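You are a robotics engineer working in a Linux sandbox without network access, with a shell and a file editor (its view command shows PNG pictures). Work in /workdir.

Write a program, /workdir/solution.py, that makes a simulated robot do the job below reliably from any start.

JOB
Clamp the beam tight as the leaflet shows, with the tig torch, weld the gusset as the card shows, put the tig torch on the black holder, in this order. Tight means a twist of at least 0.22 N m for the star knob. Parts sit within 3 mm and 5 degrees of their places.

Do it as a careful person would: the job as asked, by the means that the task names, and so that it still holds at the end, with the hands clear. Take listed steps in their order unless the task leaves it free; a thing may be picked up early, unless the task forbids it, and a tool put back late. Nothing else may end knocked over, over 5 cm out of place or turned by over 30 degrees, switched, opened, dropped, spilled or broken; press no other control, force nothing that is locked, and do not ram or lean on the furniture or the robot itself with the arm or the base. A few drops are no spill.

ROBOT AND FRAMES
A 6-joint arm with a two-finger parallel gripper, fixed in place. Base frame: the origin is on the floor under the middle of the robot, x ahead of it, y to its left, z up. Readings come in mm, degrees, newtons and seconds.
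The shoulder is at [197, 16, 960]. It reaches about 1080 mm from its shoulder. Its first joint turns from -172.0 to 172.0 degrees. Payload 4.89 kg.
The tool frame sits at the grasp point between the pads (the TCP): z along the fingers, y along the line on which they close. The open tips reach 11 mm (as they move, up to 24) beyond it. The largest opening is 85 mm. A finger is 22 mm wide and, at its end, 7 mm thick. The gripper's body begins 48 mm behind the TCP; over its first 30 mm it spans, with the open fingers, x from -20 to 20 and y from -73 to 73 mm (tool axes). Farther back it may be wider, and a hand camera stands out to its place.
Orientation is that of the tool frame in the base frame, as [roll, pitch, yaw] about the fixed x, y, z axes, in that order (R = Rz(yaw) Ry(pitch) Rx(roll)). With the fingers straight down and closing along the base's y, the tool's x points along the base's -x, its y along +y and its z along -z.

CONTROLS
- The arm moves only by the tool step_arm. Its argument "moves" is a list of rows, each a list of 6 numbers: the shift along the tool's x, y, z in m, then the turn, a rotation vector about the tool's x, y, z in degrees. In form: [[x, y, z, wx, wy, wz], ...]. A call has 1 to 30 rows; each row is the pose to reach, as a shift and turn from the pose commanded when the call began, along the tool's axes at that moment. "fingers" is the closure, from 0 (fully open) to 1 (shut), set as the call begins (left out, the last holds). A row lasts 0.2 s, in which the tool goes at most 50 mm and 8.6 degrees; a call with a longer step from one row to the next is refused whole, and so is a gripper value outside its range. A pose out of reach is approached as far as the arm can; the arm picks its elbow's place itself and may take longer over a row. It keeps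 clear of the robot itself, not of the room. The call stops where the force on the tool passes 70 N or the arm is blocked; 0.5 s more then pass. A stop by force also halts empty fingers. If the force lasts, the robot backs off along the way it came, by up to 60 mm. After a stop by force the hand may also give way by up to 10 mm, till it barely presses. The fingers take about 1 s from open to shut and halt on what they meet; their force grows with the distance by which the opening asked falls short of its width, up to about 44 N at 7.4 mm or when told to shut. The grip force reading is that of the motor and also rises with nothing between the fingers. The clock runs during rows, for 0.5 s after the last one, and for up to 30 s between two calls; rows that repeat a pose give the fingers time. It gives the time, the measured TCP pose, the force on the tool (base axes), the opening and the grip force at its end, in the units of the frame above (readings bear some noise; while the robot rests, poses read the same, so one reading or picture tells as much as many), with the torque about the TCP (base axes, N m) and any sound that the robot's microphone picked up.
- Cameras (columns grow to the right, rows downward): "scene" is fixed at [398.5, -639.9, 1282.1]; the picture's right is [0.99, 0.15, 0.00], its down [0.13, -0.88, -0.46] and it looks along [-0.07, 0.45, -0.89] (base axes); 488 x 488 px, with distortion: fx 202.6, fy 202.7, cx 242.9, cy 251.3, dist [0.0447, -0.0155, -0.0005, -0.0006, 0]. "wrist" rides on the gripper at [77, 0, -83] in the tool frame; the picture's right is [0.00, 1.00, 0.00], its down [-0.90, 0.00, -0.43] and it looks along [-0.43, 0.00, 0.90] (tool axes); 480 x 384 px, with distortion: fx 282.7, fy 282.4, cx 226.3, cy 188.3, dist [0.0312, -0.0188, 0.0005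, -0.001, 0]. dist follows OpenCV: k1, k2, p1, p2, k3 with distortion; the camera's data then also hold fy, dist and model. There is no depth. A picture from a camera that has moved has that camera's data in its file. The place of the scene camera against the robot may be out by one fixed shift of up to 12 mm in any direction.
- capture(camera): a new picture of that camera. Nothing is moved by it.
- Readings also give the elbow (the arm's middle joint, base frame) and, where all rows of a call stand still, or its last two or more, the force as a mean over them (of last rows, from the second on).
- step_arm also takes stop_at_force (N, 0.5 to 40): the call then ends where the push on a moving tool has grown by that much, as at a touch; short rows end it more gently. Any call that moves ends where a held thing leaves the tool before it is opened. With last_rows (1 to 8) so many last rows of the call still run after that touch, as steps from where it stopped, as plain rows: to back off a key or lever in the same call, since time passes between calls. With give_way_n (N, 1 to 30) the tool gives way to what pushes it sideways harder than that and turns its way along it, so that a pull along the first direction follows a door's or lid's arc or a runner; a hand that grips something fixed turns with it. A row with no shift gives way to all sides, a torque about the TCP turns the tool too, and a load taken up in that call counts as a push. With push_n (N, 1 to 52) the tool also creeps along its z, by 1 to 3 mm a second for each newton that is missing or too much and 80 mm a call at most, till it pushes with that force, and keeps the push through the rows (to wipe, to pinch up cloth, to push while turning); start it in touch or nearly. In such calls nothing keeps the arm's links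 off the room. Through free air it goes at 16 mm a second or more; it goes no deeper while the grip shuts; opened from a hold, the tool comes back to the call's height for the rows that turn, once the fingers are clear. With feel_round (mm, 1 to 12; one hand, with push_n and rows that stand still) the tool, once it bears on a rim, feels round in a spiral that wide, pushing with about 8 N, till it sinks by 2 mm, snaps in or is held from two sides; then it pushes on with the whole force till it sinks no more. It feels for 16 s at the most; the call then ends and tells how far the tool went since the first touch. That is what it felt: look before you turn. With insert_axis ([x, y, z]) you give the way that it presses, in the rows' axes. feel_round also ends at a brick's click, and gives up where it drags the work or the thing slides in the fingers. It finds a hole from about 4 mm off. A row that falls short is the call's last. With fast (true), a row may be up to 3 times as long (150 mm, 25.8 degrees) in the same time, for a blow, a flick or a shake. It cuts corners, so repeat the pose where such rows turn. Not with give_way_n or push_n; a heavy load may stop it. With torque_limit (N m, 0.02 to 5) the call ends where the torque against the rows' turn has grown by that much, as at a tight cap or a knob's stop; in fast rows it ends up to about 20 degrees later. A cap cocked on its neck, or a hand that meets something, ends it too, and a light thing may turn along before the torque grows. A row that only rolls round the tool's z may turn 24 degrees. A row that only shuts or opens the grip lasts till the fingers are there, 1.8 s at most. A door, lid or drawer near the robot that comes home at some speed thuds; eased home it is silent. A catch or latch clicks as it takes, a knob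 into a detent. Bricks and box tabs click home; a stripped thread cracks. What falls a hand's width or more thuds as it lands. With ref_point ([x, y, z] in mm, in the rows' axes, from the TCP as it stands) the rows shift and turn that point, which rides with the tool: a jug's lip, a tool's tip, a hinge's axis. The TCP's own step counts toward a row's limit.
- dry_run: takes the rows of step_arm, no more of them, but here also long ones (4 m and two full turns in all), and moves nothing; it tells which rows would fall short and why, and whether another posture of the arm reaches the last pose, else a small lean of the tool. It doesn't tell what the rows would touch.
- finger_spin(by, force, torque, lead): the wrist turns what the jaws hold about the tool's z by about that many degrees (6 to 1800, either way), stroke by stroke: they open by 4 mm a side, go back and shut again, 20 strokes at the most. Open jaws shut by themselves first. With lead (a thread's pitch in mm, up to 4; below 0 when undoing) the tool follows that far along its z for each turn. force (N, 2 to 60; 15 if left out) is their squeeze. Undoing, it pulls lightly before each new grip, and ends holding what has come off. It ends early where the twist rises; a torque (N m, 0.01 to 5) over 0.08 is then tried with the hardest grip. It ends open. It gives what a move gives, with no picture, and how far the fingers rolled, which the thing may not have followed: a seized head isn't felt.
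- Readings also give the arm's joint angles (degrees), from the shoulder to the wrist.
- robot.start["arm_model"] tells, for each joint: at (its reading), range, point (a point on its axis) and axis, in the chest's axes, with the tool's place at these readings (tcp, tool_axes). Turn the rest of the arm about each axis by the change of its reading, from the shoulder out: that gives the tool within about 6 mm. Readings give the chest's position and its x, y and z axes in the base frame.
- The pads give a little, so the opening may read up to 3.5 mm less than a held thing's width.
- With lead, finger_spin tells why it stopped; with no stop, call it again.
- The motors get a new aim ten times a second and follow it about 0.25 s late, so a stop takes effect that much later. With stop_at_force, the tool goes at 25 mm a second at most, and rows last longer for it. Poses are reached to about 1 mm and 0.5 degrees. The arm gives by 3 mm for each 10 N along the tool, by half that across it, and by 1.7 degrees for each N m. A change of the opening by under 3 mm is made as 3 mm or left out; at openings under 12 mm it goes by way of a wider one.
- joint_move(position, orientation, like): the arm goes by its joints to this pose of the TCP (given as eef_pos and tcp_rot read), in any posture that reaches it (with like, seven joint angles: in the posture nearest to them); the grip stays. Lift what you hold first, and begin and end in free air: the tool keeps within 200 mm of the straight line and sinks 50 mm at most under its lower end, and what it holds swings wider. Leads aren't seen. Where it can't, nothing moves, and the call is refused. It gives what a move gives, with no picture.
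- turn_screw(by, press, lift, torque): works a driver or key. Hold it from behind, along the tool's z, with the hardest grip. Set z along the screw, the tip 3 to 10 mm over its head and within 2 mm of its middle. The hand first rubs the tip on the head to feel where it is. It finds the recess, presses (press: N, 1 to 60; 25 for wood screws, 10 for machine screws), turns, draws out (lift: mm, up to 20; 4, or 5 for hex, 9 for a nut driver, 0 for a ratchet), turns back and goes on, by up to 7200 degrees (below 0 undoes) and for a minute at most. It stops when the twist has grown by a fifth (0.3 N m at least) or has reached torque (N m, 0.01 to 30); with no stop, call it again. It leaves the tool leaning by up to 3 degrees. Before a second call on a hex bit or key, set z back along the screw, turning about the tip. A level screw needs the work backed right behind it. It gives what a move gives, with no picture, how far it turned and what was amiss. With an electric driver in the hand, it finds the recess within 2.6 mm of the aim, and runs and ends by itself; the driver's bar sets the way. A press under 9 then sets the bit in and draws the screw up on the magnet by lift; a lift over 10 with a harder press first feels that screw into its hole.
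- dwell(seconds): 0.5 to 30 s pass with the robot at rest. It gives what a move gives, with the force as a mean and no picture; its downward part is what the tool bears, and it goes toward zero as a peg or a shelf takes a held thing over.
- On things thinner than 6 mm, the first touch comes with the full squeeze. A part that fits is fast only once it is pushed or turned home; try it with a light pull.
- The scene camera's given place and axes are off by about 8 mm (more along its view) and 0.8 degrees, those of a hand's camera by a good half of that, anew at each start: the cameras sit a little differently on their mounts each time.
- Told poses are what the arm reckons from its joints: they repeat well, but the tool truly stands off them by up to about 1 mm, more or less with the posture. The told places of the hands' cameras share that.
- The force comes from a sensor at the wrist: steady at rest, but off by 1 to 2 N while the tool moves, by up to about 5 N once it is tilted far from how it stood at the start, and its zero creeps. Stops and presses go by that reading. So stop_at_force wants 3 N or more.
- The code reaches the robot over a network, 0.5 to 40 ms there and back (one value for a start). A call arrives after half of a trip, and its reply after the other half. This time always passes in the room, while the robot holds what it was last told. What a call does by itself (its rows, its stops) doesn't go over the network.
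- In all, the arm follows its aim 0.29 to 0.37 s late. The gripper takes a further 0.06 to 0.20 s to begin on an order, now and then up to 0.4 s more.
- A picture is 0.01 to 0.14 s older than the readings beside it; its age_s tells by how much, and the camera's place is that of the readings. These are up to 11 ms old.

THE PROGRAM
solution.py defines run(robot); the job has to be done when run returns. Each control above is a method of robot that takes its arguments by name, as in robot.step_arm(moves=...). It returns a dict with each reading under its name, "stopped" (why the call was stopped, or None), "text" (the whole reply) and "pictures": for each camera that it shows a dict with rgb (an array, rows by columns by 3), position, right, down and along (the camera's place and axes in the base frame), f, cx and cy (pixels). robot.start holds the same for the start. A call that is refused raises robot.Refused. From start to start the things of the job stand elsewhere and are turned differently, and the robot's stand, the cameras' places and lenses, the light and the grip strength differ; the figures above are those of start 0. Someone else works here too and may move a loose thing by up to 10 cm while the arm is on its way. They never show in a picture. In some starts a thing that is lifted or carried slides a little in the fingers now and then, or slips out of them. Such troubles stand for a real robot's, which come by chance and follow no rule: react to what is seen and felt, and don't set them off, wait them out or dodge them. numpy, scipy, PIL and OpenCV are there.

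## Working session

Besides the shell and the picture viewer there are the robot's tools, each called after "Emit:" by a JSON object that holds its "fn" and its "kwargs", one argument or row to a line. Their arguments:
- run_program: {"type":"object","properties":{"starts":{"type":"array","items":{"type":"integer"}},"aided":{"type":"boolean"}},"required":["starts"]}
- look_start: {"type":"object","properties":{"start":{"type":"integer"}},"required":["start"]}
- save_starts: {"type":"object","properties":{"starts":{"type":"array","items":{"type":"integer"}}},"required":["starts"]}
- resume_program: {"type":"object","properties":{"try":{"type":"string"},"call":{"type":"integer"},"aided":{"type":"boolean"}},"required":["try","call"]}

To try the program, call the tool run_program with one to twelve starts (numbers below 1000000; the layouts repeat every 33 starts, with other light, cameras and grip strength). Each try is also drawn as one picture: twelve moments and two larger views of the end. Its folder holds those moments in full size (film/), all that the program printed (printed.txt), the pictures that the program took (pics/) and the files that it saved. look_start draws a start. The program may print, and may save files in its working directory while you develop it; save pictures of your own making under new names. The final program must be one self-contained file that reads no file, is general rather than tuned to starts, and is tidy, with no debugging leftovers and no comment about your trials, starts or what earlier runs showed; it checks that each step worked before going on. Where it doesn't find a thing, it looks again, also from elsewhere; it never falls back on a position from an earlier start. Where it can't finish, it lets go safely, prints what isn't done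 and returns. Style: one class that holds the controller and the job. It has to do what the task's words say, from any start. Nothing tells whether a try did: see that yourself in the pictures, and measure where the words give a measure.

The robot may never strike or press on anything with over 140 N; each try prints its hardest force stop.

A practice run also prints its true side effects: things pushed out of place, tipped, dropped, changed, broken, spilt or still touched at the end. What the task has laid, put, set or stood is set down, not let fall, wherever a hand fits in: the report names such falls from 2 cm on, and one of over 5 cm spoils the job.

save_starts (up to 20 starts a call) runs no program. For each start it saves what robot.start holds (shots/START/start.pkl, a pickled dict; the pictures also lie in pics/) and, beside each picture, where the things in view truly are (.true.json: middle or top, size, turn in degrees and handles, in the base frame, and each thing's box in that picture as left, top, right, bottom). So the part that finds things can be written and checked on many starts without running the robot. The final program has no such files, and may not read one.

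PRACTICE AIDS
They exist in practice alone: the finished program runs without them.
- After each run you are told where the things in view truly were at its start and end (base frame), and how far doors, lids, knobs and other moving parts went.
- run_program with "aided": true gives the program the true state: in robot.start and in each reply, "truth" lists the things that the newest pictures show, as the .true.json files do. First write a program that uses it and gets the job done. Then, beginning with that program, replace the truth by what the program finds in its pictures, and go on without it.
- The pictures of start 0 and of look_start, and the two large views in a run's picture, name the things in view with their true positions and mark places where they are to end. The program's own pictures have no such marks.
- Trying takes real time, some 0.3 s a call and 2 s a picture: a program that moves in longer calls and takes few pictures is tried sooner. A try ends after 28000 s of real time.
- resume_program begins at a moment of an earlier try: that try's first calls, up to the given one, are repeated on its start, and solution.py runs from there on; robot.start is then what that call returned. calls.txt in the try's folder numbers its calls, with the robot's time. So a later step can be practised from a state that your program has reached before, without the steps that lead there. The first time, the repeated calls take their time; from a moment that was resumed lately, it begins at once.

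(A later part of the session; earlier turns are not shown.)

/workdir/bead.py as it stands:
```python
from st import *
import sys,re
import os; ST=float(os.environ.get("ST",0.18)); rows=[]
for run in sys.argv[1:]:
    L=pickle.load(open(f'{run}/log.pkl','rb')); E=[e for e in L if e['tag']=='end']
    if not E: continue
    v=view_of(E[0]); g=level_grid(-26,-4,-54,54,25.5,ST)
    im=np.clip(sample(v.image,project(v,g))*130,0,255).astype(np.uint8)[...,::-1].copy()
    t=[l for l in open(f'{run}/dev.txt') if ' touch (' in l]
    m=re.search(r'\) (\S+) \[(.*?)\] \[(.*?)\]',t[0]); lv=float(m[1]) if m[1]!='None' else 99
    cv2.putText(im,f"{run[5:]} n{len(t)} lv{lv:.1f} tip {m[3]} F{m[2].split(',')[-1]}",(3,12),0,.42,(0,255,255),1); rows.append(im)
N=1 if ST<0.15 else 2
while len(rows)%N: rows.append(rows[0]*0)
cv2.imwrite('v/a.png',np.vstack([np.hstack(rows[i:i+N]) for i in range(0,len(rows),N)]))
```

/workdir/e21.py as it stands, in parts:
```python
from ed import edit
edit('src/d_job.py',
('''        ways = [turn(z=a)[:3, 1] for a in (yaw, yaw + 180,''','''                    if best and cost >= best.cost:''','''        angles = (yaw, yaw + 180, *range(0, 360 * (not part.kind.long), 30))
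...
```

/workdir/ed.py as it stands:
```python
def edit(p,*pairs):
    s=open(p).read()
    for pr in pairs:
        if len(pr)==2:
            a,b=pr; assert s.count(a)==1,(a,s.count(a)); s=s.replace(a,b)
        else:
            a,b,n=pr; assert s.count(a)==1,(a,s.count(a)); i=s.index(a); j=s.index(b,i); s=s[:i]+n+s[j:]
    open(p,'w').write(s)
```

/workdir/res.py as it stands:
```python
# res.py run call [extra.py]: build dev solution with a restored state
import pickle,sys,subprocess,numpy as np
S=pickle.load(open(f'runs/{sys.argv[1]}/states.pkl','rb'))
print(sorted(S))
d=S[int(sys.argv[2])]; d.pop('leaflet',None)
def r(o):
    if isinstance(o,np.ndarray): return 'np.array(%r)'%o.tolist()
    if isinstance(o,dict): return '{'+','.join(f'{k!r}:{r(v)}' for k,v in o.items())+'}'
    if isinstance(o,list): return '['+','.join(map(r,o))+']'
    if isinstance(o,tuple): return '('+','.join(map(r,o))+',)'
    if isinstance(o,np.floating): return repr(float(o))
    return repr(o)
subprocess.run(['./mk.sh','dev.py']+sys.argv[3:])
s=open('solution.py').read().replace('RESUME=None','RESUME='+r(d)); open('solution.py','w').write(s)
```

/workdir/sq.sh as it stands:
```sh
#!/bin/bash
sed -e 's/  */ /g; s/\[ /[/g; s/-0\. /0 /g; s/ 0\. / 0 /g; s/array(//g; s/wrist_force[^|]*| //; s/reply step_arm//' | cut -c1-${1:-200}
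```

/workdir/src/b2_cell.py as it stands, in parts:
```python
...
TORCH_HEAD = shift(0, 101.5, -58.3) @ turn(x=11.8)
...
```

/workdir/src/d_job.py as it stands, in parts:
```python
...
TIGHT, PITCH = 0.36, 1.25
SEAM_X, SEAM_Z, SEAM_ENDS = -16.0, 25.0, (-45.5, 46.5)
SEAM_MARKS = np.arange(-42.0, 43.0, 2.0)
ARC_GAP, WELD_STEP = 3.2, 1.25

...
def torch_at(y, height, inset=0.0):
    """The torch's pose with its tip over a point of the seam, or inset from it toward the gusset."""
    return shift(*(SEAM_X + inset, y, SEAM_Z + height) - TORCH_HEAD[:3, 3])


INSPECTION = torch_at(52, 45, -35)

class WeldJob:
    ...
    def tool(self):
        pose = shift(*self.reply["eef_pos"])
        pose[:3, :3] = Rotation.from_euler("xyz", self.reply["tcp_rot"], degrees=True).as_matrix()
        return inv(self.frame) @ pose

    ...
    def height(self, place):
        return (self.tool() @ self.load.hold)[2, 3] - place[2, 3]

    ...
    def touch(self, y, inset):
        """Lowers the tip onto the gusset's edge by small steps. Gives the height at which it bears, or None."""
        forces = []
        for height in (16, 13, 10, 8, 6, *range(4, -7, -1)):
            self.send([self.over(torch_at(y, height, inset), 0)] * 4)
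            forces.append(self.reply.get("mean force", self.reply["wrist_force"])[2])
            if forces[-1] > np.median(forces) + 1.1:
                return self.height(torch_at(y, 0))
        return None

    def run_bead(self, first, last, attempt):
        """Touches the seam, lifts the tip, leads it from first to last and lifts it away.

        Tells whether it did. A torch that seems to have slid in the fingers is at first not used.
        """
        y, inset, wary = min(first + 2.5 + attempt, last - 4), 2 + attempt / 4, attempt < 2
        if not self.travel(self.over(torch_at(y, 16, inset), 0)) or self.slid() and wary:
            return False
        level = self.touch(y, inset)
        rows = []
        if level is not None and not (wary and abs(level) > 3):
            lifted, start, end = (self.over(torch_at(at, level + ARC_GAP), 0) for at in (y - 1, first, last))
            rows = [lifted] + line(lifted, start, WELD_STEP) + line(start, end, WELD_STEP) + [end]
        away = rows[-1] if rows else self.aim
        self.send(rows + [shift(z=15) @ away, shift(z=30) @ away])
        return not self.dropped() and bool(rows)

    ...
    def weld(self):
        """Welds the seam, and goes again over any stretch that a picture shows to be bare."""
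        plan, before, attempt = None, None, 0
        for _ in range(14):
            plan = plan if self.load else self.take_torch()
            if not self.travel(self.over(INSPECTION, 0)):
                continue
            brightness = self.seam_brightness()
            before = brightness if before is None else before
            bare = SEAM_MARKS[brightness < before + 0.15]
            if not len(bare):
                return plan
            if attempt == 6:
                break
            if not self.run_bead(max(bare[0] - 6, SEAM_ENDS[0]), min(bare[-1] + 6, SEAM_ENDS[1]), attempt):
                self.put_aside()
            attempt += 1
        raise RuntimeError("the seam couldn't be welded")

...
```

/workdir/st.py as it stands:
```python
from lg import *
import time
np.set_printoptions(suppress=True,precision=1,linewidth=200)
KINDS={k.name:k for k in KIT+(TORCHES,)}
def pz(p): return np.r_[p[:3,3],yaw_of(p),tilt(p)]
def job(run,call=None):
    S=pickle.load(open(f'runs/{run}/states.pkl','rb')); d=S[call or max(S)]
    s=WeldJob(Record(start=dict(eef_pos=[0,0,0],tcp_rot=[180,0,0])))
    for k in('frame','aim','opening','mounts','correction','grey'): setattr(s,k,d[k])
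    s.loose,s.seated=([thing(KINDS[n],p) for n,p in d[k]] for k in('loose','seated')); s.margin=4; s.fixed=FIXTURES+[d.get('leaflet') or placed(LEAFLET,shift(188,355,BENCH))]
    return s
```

View /workdir/v/a.png

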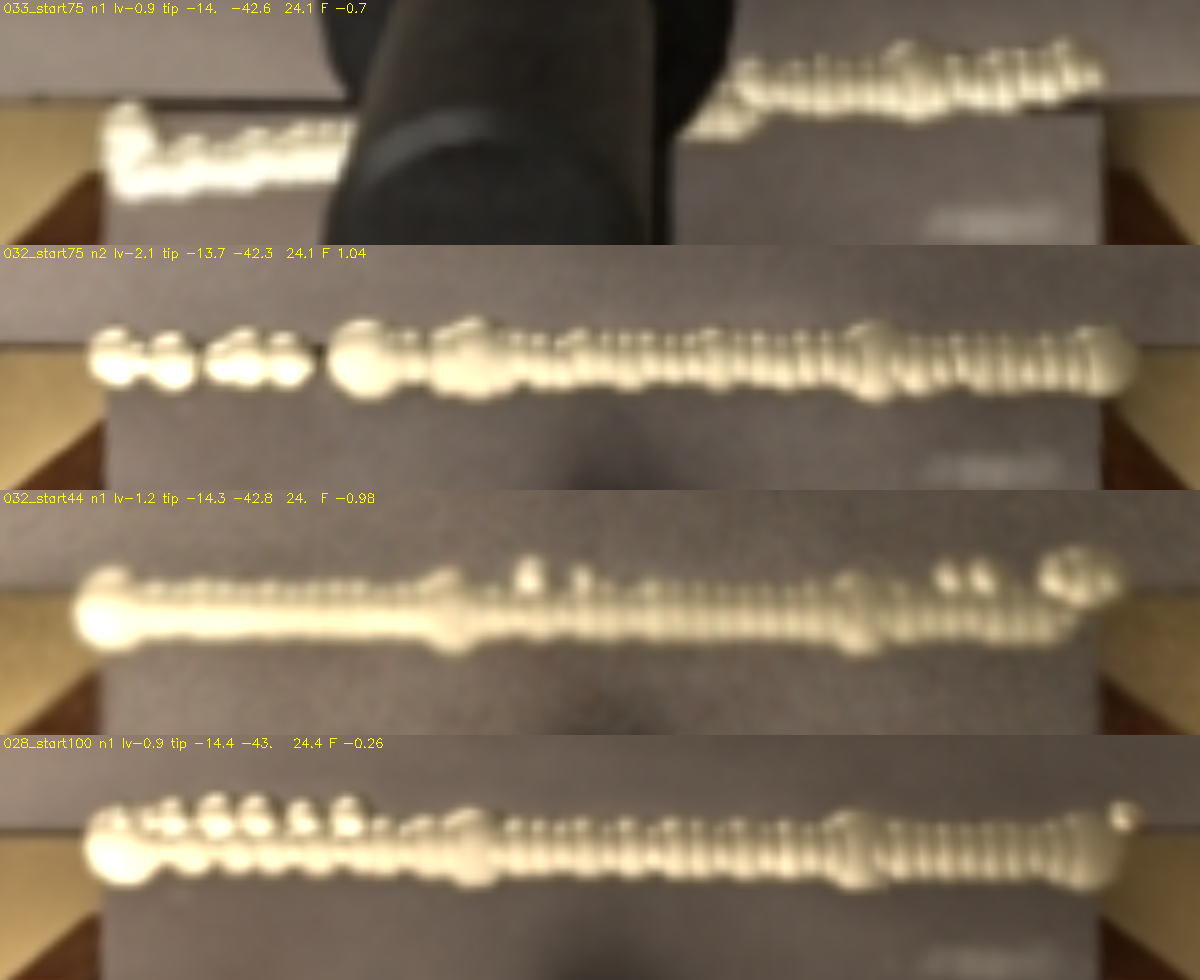

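```bash
cd /workdir && export OMP_NUM_THREADS=1 && cat > e22.py <<'EOF'
from ed import edit
edit('src/d_job.py',
('SEAM_X, SEAM_Z, SEAM_ENDS = -16.0, 25.0, (-45.5, 46.5)','SEAM_X, SEAM_Z, SEAM_ENDS = -15.2, 25.0, (-45.3, 45.0)'),
('ARC_GAP, WELD_STEP = 3.2, 1.25','ARC_GAP, WELD_STEP = 3.3, 1.25'),
('INSPECTION = torch_at(52, 45, -35)','INSPECTION = torch_at(52, 45, -36)'),
('return self.height(torch_at(y, 0))','return (self.tool() @ self.load.hold @ TORCH_HEAD)[2, 3] - SEAM_Z'),
('2 + attempt / 4, attempt < 2','1.4 + attempt / 4, attempt < 2'),
('bare = SEAM_MARKS[brightness < before + 0.15]','bare = SEAM_MARKS[brightness - before < max(0.15, 0.3 * np.median(brightness - before))]'),
)
EOF
python3 e22.py && python3 res.py 032_start75 326
```

```text
[66, 81, 96, 112, 127, 142, 158, 182, 206, 221, 237, 252, 268, 283, 304, 326]
```

Emit:
{"fn": "resume_program", "kwargs": {
  "try": "032_start75",
  "call": 326,
  "aided": true
}}

```text
start 75: the program ran to its end; ended at 1006 s after 48 calls; force stops 0; side effects: none; picture: runs/034_start75/film.png
truly, at the start (base frame, mm): locating pin middle [804.0, 477.0, 762.0], turned 162.0 degrees; locating pin middle [618.0, 221.0, 762.0], turned -121.0 degrees; locating pin middle [749.0, 419.0, 762.0], turned -177.0 degrees; locating pin middle [564.0, 259.0, 762.0], turned 32.0 degrees; locating pin middle [611.0, 121.0, 762.0], turned 32.0 degrees; locating pin middle [855.0, 110.0, 762.0], turned 140.0 degrees; short square tube middle [517.0, 18.0, 752.0], turned -88.0 degrees; flat bar middle [575.0, 20.0, 756.0], turned -90.0 degrees; channel rib middle [678.0, 477.0, 752.0], turned -95.0 degrees; channel rib middle [784.0, 224.0, 752.0], turned 176.0 degrees; gusset middle [540.0,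 348.0, 753.0], turned 87.0 degrees; clamp strap middle [848.0, -79.0, 746.0], turned -120.0 degrees; clamp strap middle [715.0, -310.0, 746.0], turned 137.0 degrees; star knob middle [838.0, -252.0, 752.0], turned 107.0 degrees; star knob middle [604.0, -186.0, 752.0], turned -11.0 degrees; tig torch middle [545.0, -297.0, 805.0], turned -90.0 degrees
truly, at the end (base frame, mm): locating pin middle [651.0, -130.0, 767.0], turned 58.0 degrees; locating pin middle [672.0, 169.0, 767.0], turned -129.0 degrees; locating pin middle [651.0, 130.0, 767.0], turned 99.0 degrees; locating pin middle [672.0, -169.0, 767.0], turned -42.0 degrees; locating pin middle [752.0, -130.0, 767.0], turned -103.0 degrees; locating pin middle [752.0, 130.0, 767.0], turned 95.0 degrees; short square tube middle [673.0, 0.0, 770.0], turned -90.0 degrees; flat bar middle [740.0, 0.0, 770.0], turned -90.0 degrees; channel rib middle [712.0, -145.0, 770.0], turned 90.0 degrees; channel rib middle [711.0, 145.0, 770.0], turned -90.0 degrees; gusset middle [710.0, 0.0, 792.0], turned 90.0 degrees; clamp strap middle [711.0, 105.0, 789.0], turned 90.0 degrees; clamp strap middle [711.0, -104.0, 789.0], turned -90.0 degrees; star knob middle [710.0, -105.0, 808.0], turned -87.0 degrees; star knob middle [710.0, 105.0, 807.0], turned -37.0 degrees; tig torch middle [545.0, -297.0, 805.0], turned -90.0 degrees
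The beam is clamped, the gusset is welded and the tig torch is on its holder.
```

```bash
cd /workdir && export OMP_NUM_THREADS=1 && cat runs/034_start75/dev.txt | ./sq.sh 260; ST=0.09 python3 bead.py runs/034_start75 runs/032_start139
```

```text
[0 t=914] ===== weld
[5 t=924] locate tig torch [-156.5 -312. 60. 0 0. ] -> m1 [[-156.6, -311.5, 59.7, 0 , 0 ])] 14s d[0. 0.1 0 0.2 -0.4 0 ] sup 0.69 col 0.90 seen 374
[8 t=930] hover tig torch d[0. -0.1 0 0. 0 0. ] sup 0.63 col 0.91 seen 200
[12 t=935] grasped sup 0.70 n 29 w 22.0 true [-1.8 -0.1 0.1] tilt 0/0
[13 t=936] take True 22.0 hold dev [0.2 0 0 0 0 0 ]
[15 t=940] seam [77, 73, 75, 76, 80, 79, 78, 77, 76, 77, 83, 79, 85, 84, 84, 82, 84, 82, 83, 81, 83, 84, 88, 83, 86, 83, 85, 82, 85, 77, 79, 80, 81, 80, 82, 77, 78, 79, 81, 76, 78, 76, 74]
[17 t=942] held [0. 0 0 0 0 0.] w 22.0 true [-1.9 -0.3 -0.7] tilt 0/0 
[29 t=961] touch (-42.8, 1.4) -0.43508300089084884 [-0.15, -1.22, 1.02] [-13.8 -42.3 24.6]
[34 t=981] seam [172, 170, 172, 171, 175, 173, 175, 173, 170, 171, 170, 166, 167, 172, 171, 169, 170, 173, 175, 176, 179, 184, 179, 184, 183, 175, 168, 167, 171, 166, 157, 164, 160, 160, 158, 155, 151, 158, 152, 148, 145, 155, 165]
[36 t=985] held [0. 0 0 0 0 0.] w 22.0 true [-2.5 0 -0.2] tilt 0/0 
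[38 t=991] felt at [-0.4 0.5 3.8] F [-0.4 -1.1 -2.5] T [19. -4. -2.]
[38 t=991] lower True [-0.5 0.5 -0.2 0 0 0 ]
[41 t=995] sits tig torch d[0. 0.4 0 0. 0 -0.1] sup 0.63 col 0.89 seen 200
```

View /workdir/v/a.png

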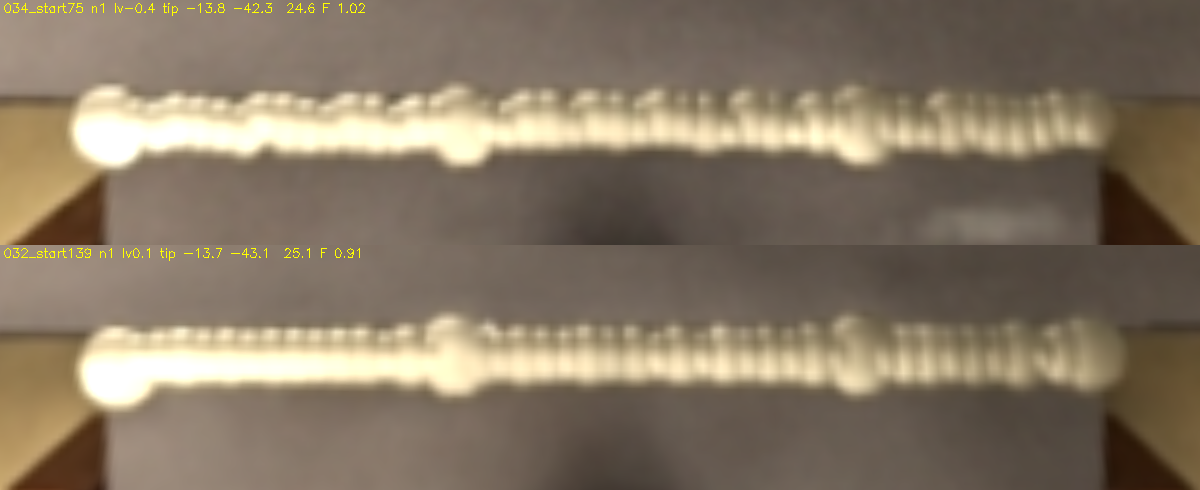

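```bash
cd /workdir && sed -i 's/SEAM_X, SEAM_Z, SEAM_ENDS = -15.2/SEAM_X, SEAM_Z, SEAM_ENDS = -15.5/; s/1.4 + attempt \/ 4/1.7 + attempt \/ 4/; s/torch_at(52, 45, -36)/torch_at(52, 45, -35.5)/' src/d_job.py; python3 -m black --version; python3 -m pyflakes --version; python3 -m pycodestyle --version; cd src; awk 'length>120{print FILENAME":"FNR": "$0}' a_geom.py b_arm.py b2_cell.py c_see.py c2_find.py d_job.py
```

```text
a_geom.py:183:     return join(*(placed(box(-radius, radius, -radius, radius, -2, np.linalg.norm(way) + 2, 99), shift(*a) @ aligning(UP, unit(way)))
b_arm.py:94:             least = min(least, np.maximum((planes[:, :3] @ columns[:, near] - planes[:, 3:]).max(0), gap[near]).min() - radius)
b2_cell.py:40: WELDER = join(box(246, 520, -441, -301, BENCH, 186), box(255, 520, -390, -352, 186, 240), box(226, 246, -428, -388, 75, 115),
b2_cell.py:44: TORCH_LEAD = join(cable(7, (-156.5, -400, 60), (-156.5, -440, 52), (-153, -473, 28), (-125, -508, -3), (-85, -539, -15), (10, -555, -15)),
b2_cell.py:45:                   cable(7, (228, -408, 23), (190, -413, 16), (150, -429, -8), (134, -452, -15), (155, -485, -15), (250, -487, -15)))
b2_cell.py:52:     rounded_box(11, 61, 10.5, 4), *(placed(lathe(p), LENGTHWAYS) for p in ([(6.5, -84), (6.5, -61)], [(6, 61), (6, 74)])),
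b2_cell.py:72:     """A place to pinch: the closing line's middle and way (an azimuth or UP), and how far the pads should reach below it."""
b2_cell.py:84: def kind(name, shape, colour, period, most_tilt, handles, places, entry, falls=(), leanings=(), doubles=(), props=(), flips=()):
b2_cell.py:95:     return Record(name=name, shape=shape, colour=colour, period=period, turns=[turn(z=a) for a in range(0, 360, period)],
b2_cell.py:96:                   most_tilt=most_tilt, handles=handles, places=places, entry=entry, props=props, rests=rests, landings=rests[:1 + len(falls)],
b2_cell.py:97:                   doubles=doubles, flips=[about(middle, turn(y=a)) for a in (0, *flips)], middle=middle, reach=np.ptp(corners, axis=0).max() / 2,
b2_cell.py:110: TUBES = kind("square tube", TUBE, STEEL, 180, 45, [handle(p, 0, 25, bite, cost) for p, bite, cost in ALONG], [flat(-29, 0, 0)], 31,
b2_cell.py:112: BARS = kind("flat bar", BAR, STEEL, 180, 90, [handle(p, 0, 8, bite, cost) for p, bite, cost in ALONG] + [handle((0, 0, 12.5), UP, 25, 2)],
b2_cell.py:114:             props=[flat(RACK_SIDE - 4.5, 20, -2, yaw) @ resting(BAR, turn(y=roll)) for yaw in (0, 180) for roll in (90, -90)])
b2_cell.py:127:               [handle((0, y, 6), 0, 22, 4, abs(y) / 12) for y in (0, 18, -18, 36, -36)] + [handle((x, 0, 6), UP, 12, 4) for x in (0, 6, -6)],
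b2_cell.py:129: KNOBS = kind("star knob", KNOB, RED, 60, 180, [handle((0, 0, 19), a, 35, 8, 1.5 * (a % 60 == 0)) for a in range(0, 180, 30)],
b2_cell.py:133:                [handle((0, y, 0), way, width, 8, (24 - y) / 12) for way, width in ((0, 22), (UP, 21)) for y in (24, 12, 0)],
b2_cell.py:134:                [TORCH_HOME], 18, falls=[(0, 90), (0, -90)], props=[shift(z=8) @ TORCH_HOME @ turn(y=roll) for roll in (35, -35)])
b2_cell.py:186:         poses.append(min((turn(z=np.degrees(np.arctan2(s[1, 0] - s[0, 1], s[0, 0] + s[1, 1]))) @ pose for s, pose in spins), key=angle))
b2_cell.py:211:     pinches = [(h, level, h.cost + (4 + 3 * slope if level else 10 * slope ** 2)) for h, slope in pinches for level in (False, True)
b2_cell.py:214:             for (h, level, cost), flip, lean, less, skew in product(pinches, (0, 180), np.arange(-60, 61, lean_step), (0, 2, 4, 6), skews)
c_see.py:111:             return np.concatenate([(pixels(m.view, apply(locate(m.view, numbers), m.samples[:, :3])) * m.normal).sum(1) - m.goal
c2_find.py:131:     views = [views[k] for k in best_views(views, inner, 5 - len(pieces)).union(*(best_views(views, p, 3) for p in pieces))]
c2_find.py:132:     blockers = [planes for planes, _, _ in solids_near(others, middle - of_kind.reach - 70, middle + of_kind.reach + 70)]
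c2_find.py:151:     views = [views[k] for y in (-160, 160) for k in best_views(views, apply(pose, [(0, y - 20, 12), (0, y + 20, 12)]), 3)]
c2_find.py:152:     fits = [fit_pose(views, ends, pose @ shift(y=y), pose, [0, 4, 0, 0, 0, 0], reaches=(4, 2, 1.5)) for y in range(-24, 25, 6)]
c2_find.py:163:         level = examine(views, of_kind, by_its_ends(views, of_kind.shape, level.pose), leeway(of_kind, pose, 1.0), others, grey)
c2_find.py:170:         level = examine(views, of_kind, shift(z=-hover) @ level.pose, leeway(of_kind, pose), others, grey, reaches=(2, 1.5))
c2_find.py:177:     fits = [examine(views, of_kind, fit.pose @ double, leeway(of_kind, fit.pose), others, grey, (3, 1.5, 1.5)) for double in of_kind.doubles]
c2_find.py:209:         fit = fit_held(view, marks.shape, shift(*way) @ about(PINCH[:3, 3], turn(y=swing)) @ marks.hold, reaches=(5, 3, 1.5, 1.5))
c2_find.py:211:         merit = fit.support - 0.003 * abs(change[:3] @ down) - 0.025 * abs(change[:3] @ across) - 0.018 * abs(change[4]) ** 0.5
c2_find.py:216:     return untwist(twist(best.hold @ inv(marks.hold)) * [1, 0, 1, 0, 1, 0]) if best.support > 0.3 and moved > 2 else None
c2_find.py:253:     for of_kind, upright in product((TORCHES, STRAPS, KNOBS, GUSSETS, TUBES, BARS, RIBS, PINS), (False,) if anywhere else (True, False)):
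c2_find.py:267:             fit.merit = fit.merit * fit.seen / (fit.seen + 12) - 0.1 * max(overlap(thing(of_kind, fit.pose), fixtures) - 3, 0)
c2_find.py:281:             if DEBUG: DEBUG('   ', of_kind.name, apply(fit.pose, of_kind.middle).round(), round(np.degrees(np.arccos(np.clip(fit.pose[2, 2], -1, 1)))), round(yaw_of(fit.pose @ turn(y=-90 * (tilt(fit.pose) > 10)))), f'{fit.support:.2f} {fit.colour:.2f} {fit.seen:.0f}', round(fit.merit, 2), good)
c2_find.py:283:                 found.append(thing(of_kind, truest(clean, of_kind, fit, blockers, grey).pose, True) if anywhere else part)
d_job.py:121:         poses = (shift(*inward * k) @ about(pose[:3, 3], untwist(righting * share)) @ pose for share in (0, 0.3, 1) for k in range(12))
d_job.py:140:             return all(self.room(p, self.opening, shapes) > margin and clearance(apply(p, carried), shapes) > 2 * margin for p in poses)
d_job.py:182:                       pose=told @ self.correction, tool=told @ inv(mean_pose(self.mounts[:40])), opening=self.reply["width"])
d_job.py:200:             if -52 < slant < 45 and self.joints(shift(z=30) @ pose) is not None and self.room(pose, FULL_OPENING, shapes) > 20:
d_job.py:253:         xs, ys = (lo + (np.arange(n) + 0.5) / n * (hi - lo) for lo, hi, n in zip(area[::2], area[1::2], (rows, columns)))
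d_job.py:289:         sides = [(self.radial(middle) + side, lean) for side, lean in ((-70, -12), (70, -12), (0, -20), (0, 35))[:count]]
d_job.py:302:         """Takes more pictures round a point and finds a part there; one that isn't known to be upset first on the bench."""
d_job.py:311:         """Measures a loose part from near by, and if it is gone looks for it round about. Gives it as found, or None."""
d_job.py:324:             found.measured = part.measured + 1 if np.linalg.norm(middle_of(found) - middle) < 4 else int(near_by and not doubtful)
d_job.py:373:                 cost = grip.cost + grip.taking[0] + (tilt(tool) / 30) ** 2 + (abs(roll) + abs(q[5]) + abs(q[5] - roll)) / 900
d_job.py:421:             props = [pose for pose in part.kind.props if overlap(thing(part.kind, pose), [t.body for t in self.things(but=part)]) < -12]
d_job.py:468:                     if self.headroom(end, 0, shapes) > 3 and all(self.room(p, 0, shapes) > 3 for p in line(tool, end, 10)):
d_job.py:503:             plan = self.plan_toward(place, [stray]) if stray.kind is of_kind else self.plan_parking(stray, lambda *_: True)
d_job.py:512:         if not self.load or abs(self.reply["width"] - self.load.width) < 5 and "left the tool" not in self.reply["text"]:
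d_job.py:519:         self.loose.append(next(t for t in falling if lowest(of_kind.shape, t.pose) < BENCH + 2 or overlap(t, self.obstacles()) > 0))
d_job.py:533:             tool = fit.pose @ inv(part.pose) @ grip.tool if still_there and not (part.kind.long or fallen(part.pose)) else grip.tool
d_job.py:541:                     self.load.marks = None if part.kind.long else landmarks(self.look(), part.kind.shape, self.load.hold)
d_job.py:558:                 self.send(line(self.aim, shift(*(plan.end - plan.start)[:3, 3]) @ self.aim, 4), push_n=9, stop_at_force=20)
d_job.py:645:         spots = chain([TORCH_HOME] * (part.kind is TORCHES), *(islice(self.free_spots(part, rest), 200) for rest in landings(part)[::-1]))
d_job.py:646:         plans = (self.plan(part, [grip], [shift(z=lift) @ spot], self.obstacles(), parking=True) for spot in spots for lift in (0, 5, 10))
d_job.py:673:             fit = max((examine([view], KNOBS, shift(z=z) @ part.pose @ turn(z=yaw), [0.4, 0.4, 2, 0, 0, 10], self.fixed, self.grey)
d_job.py:699:             if not plan.part.measured and (plan.part.kind.long or plan.part.upset or fallen(plan.part.pose) or plan.cost > 1.5):
d_job.py:728:         """A grip on the torch with which the arm reaches the whole seam and the holder, camera toward the head if it can."""
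python3.13: No module named black
python3.13: No module named pyflakes
python3.13: No module named pycodestyle
```

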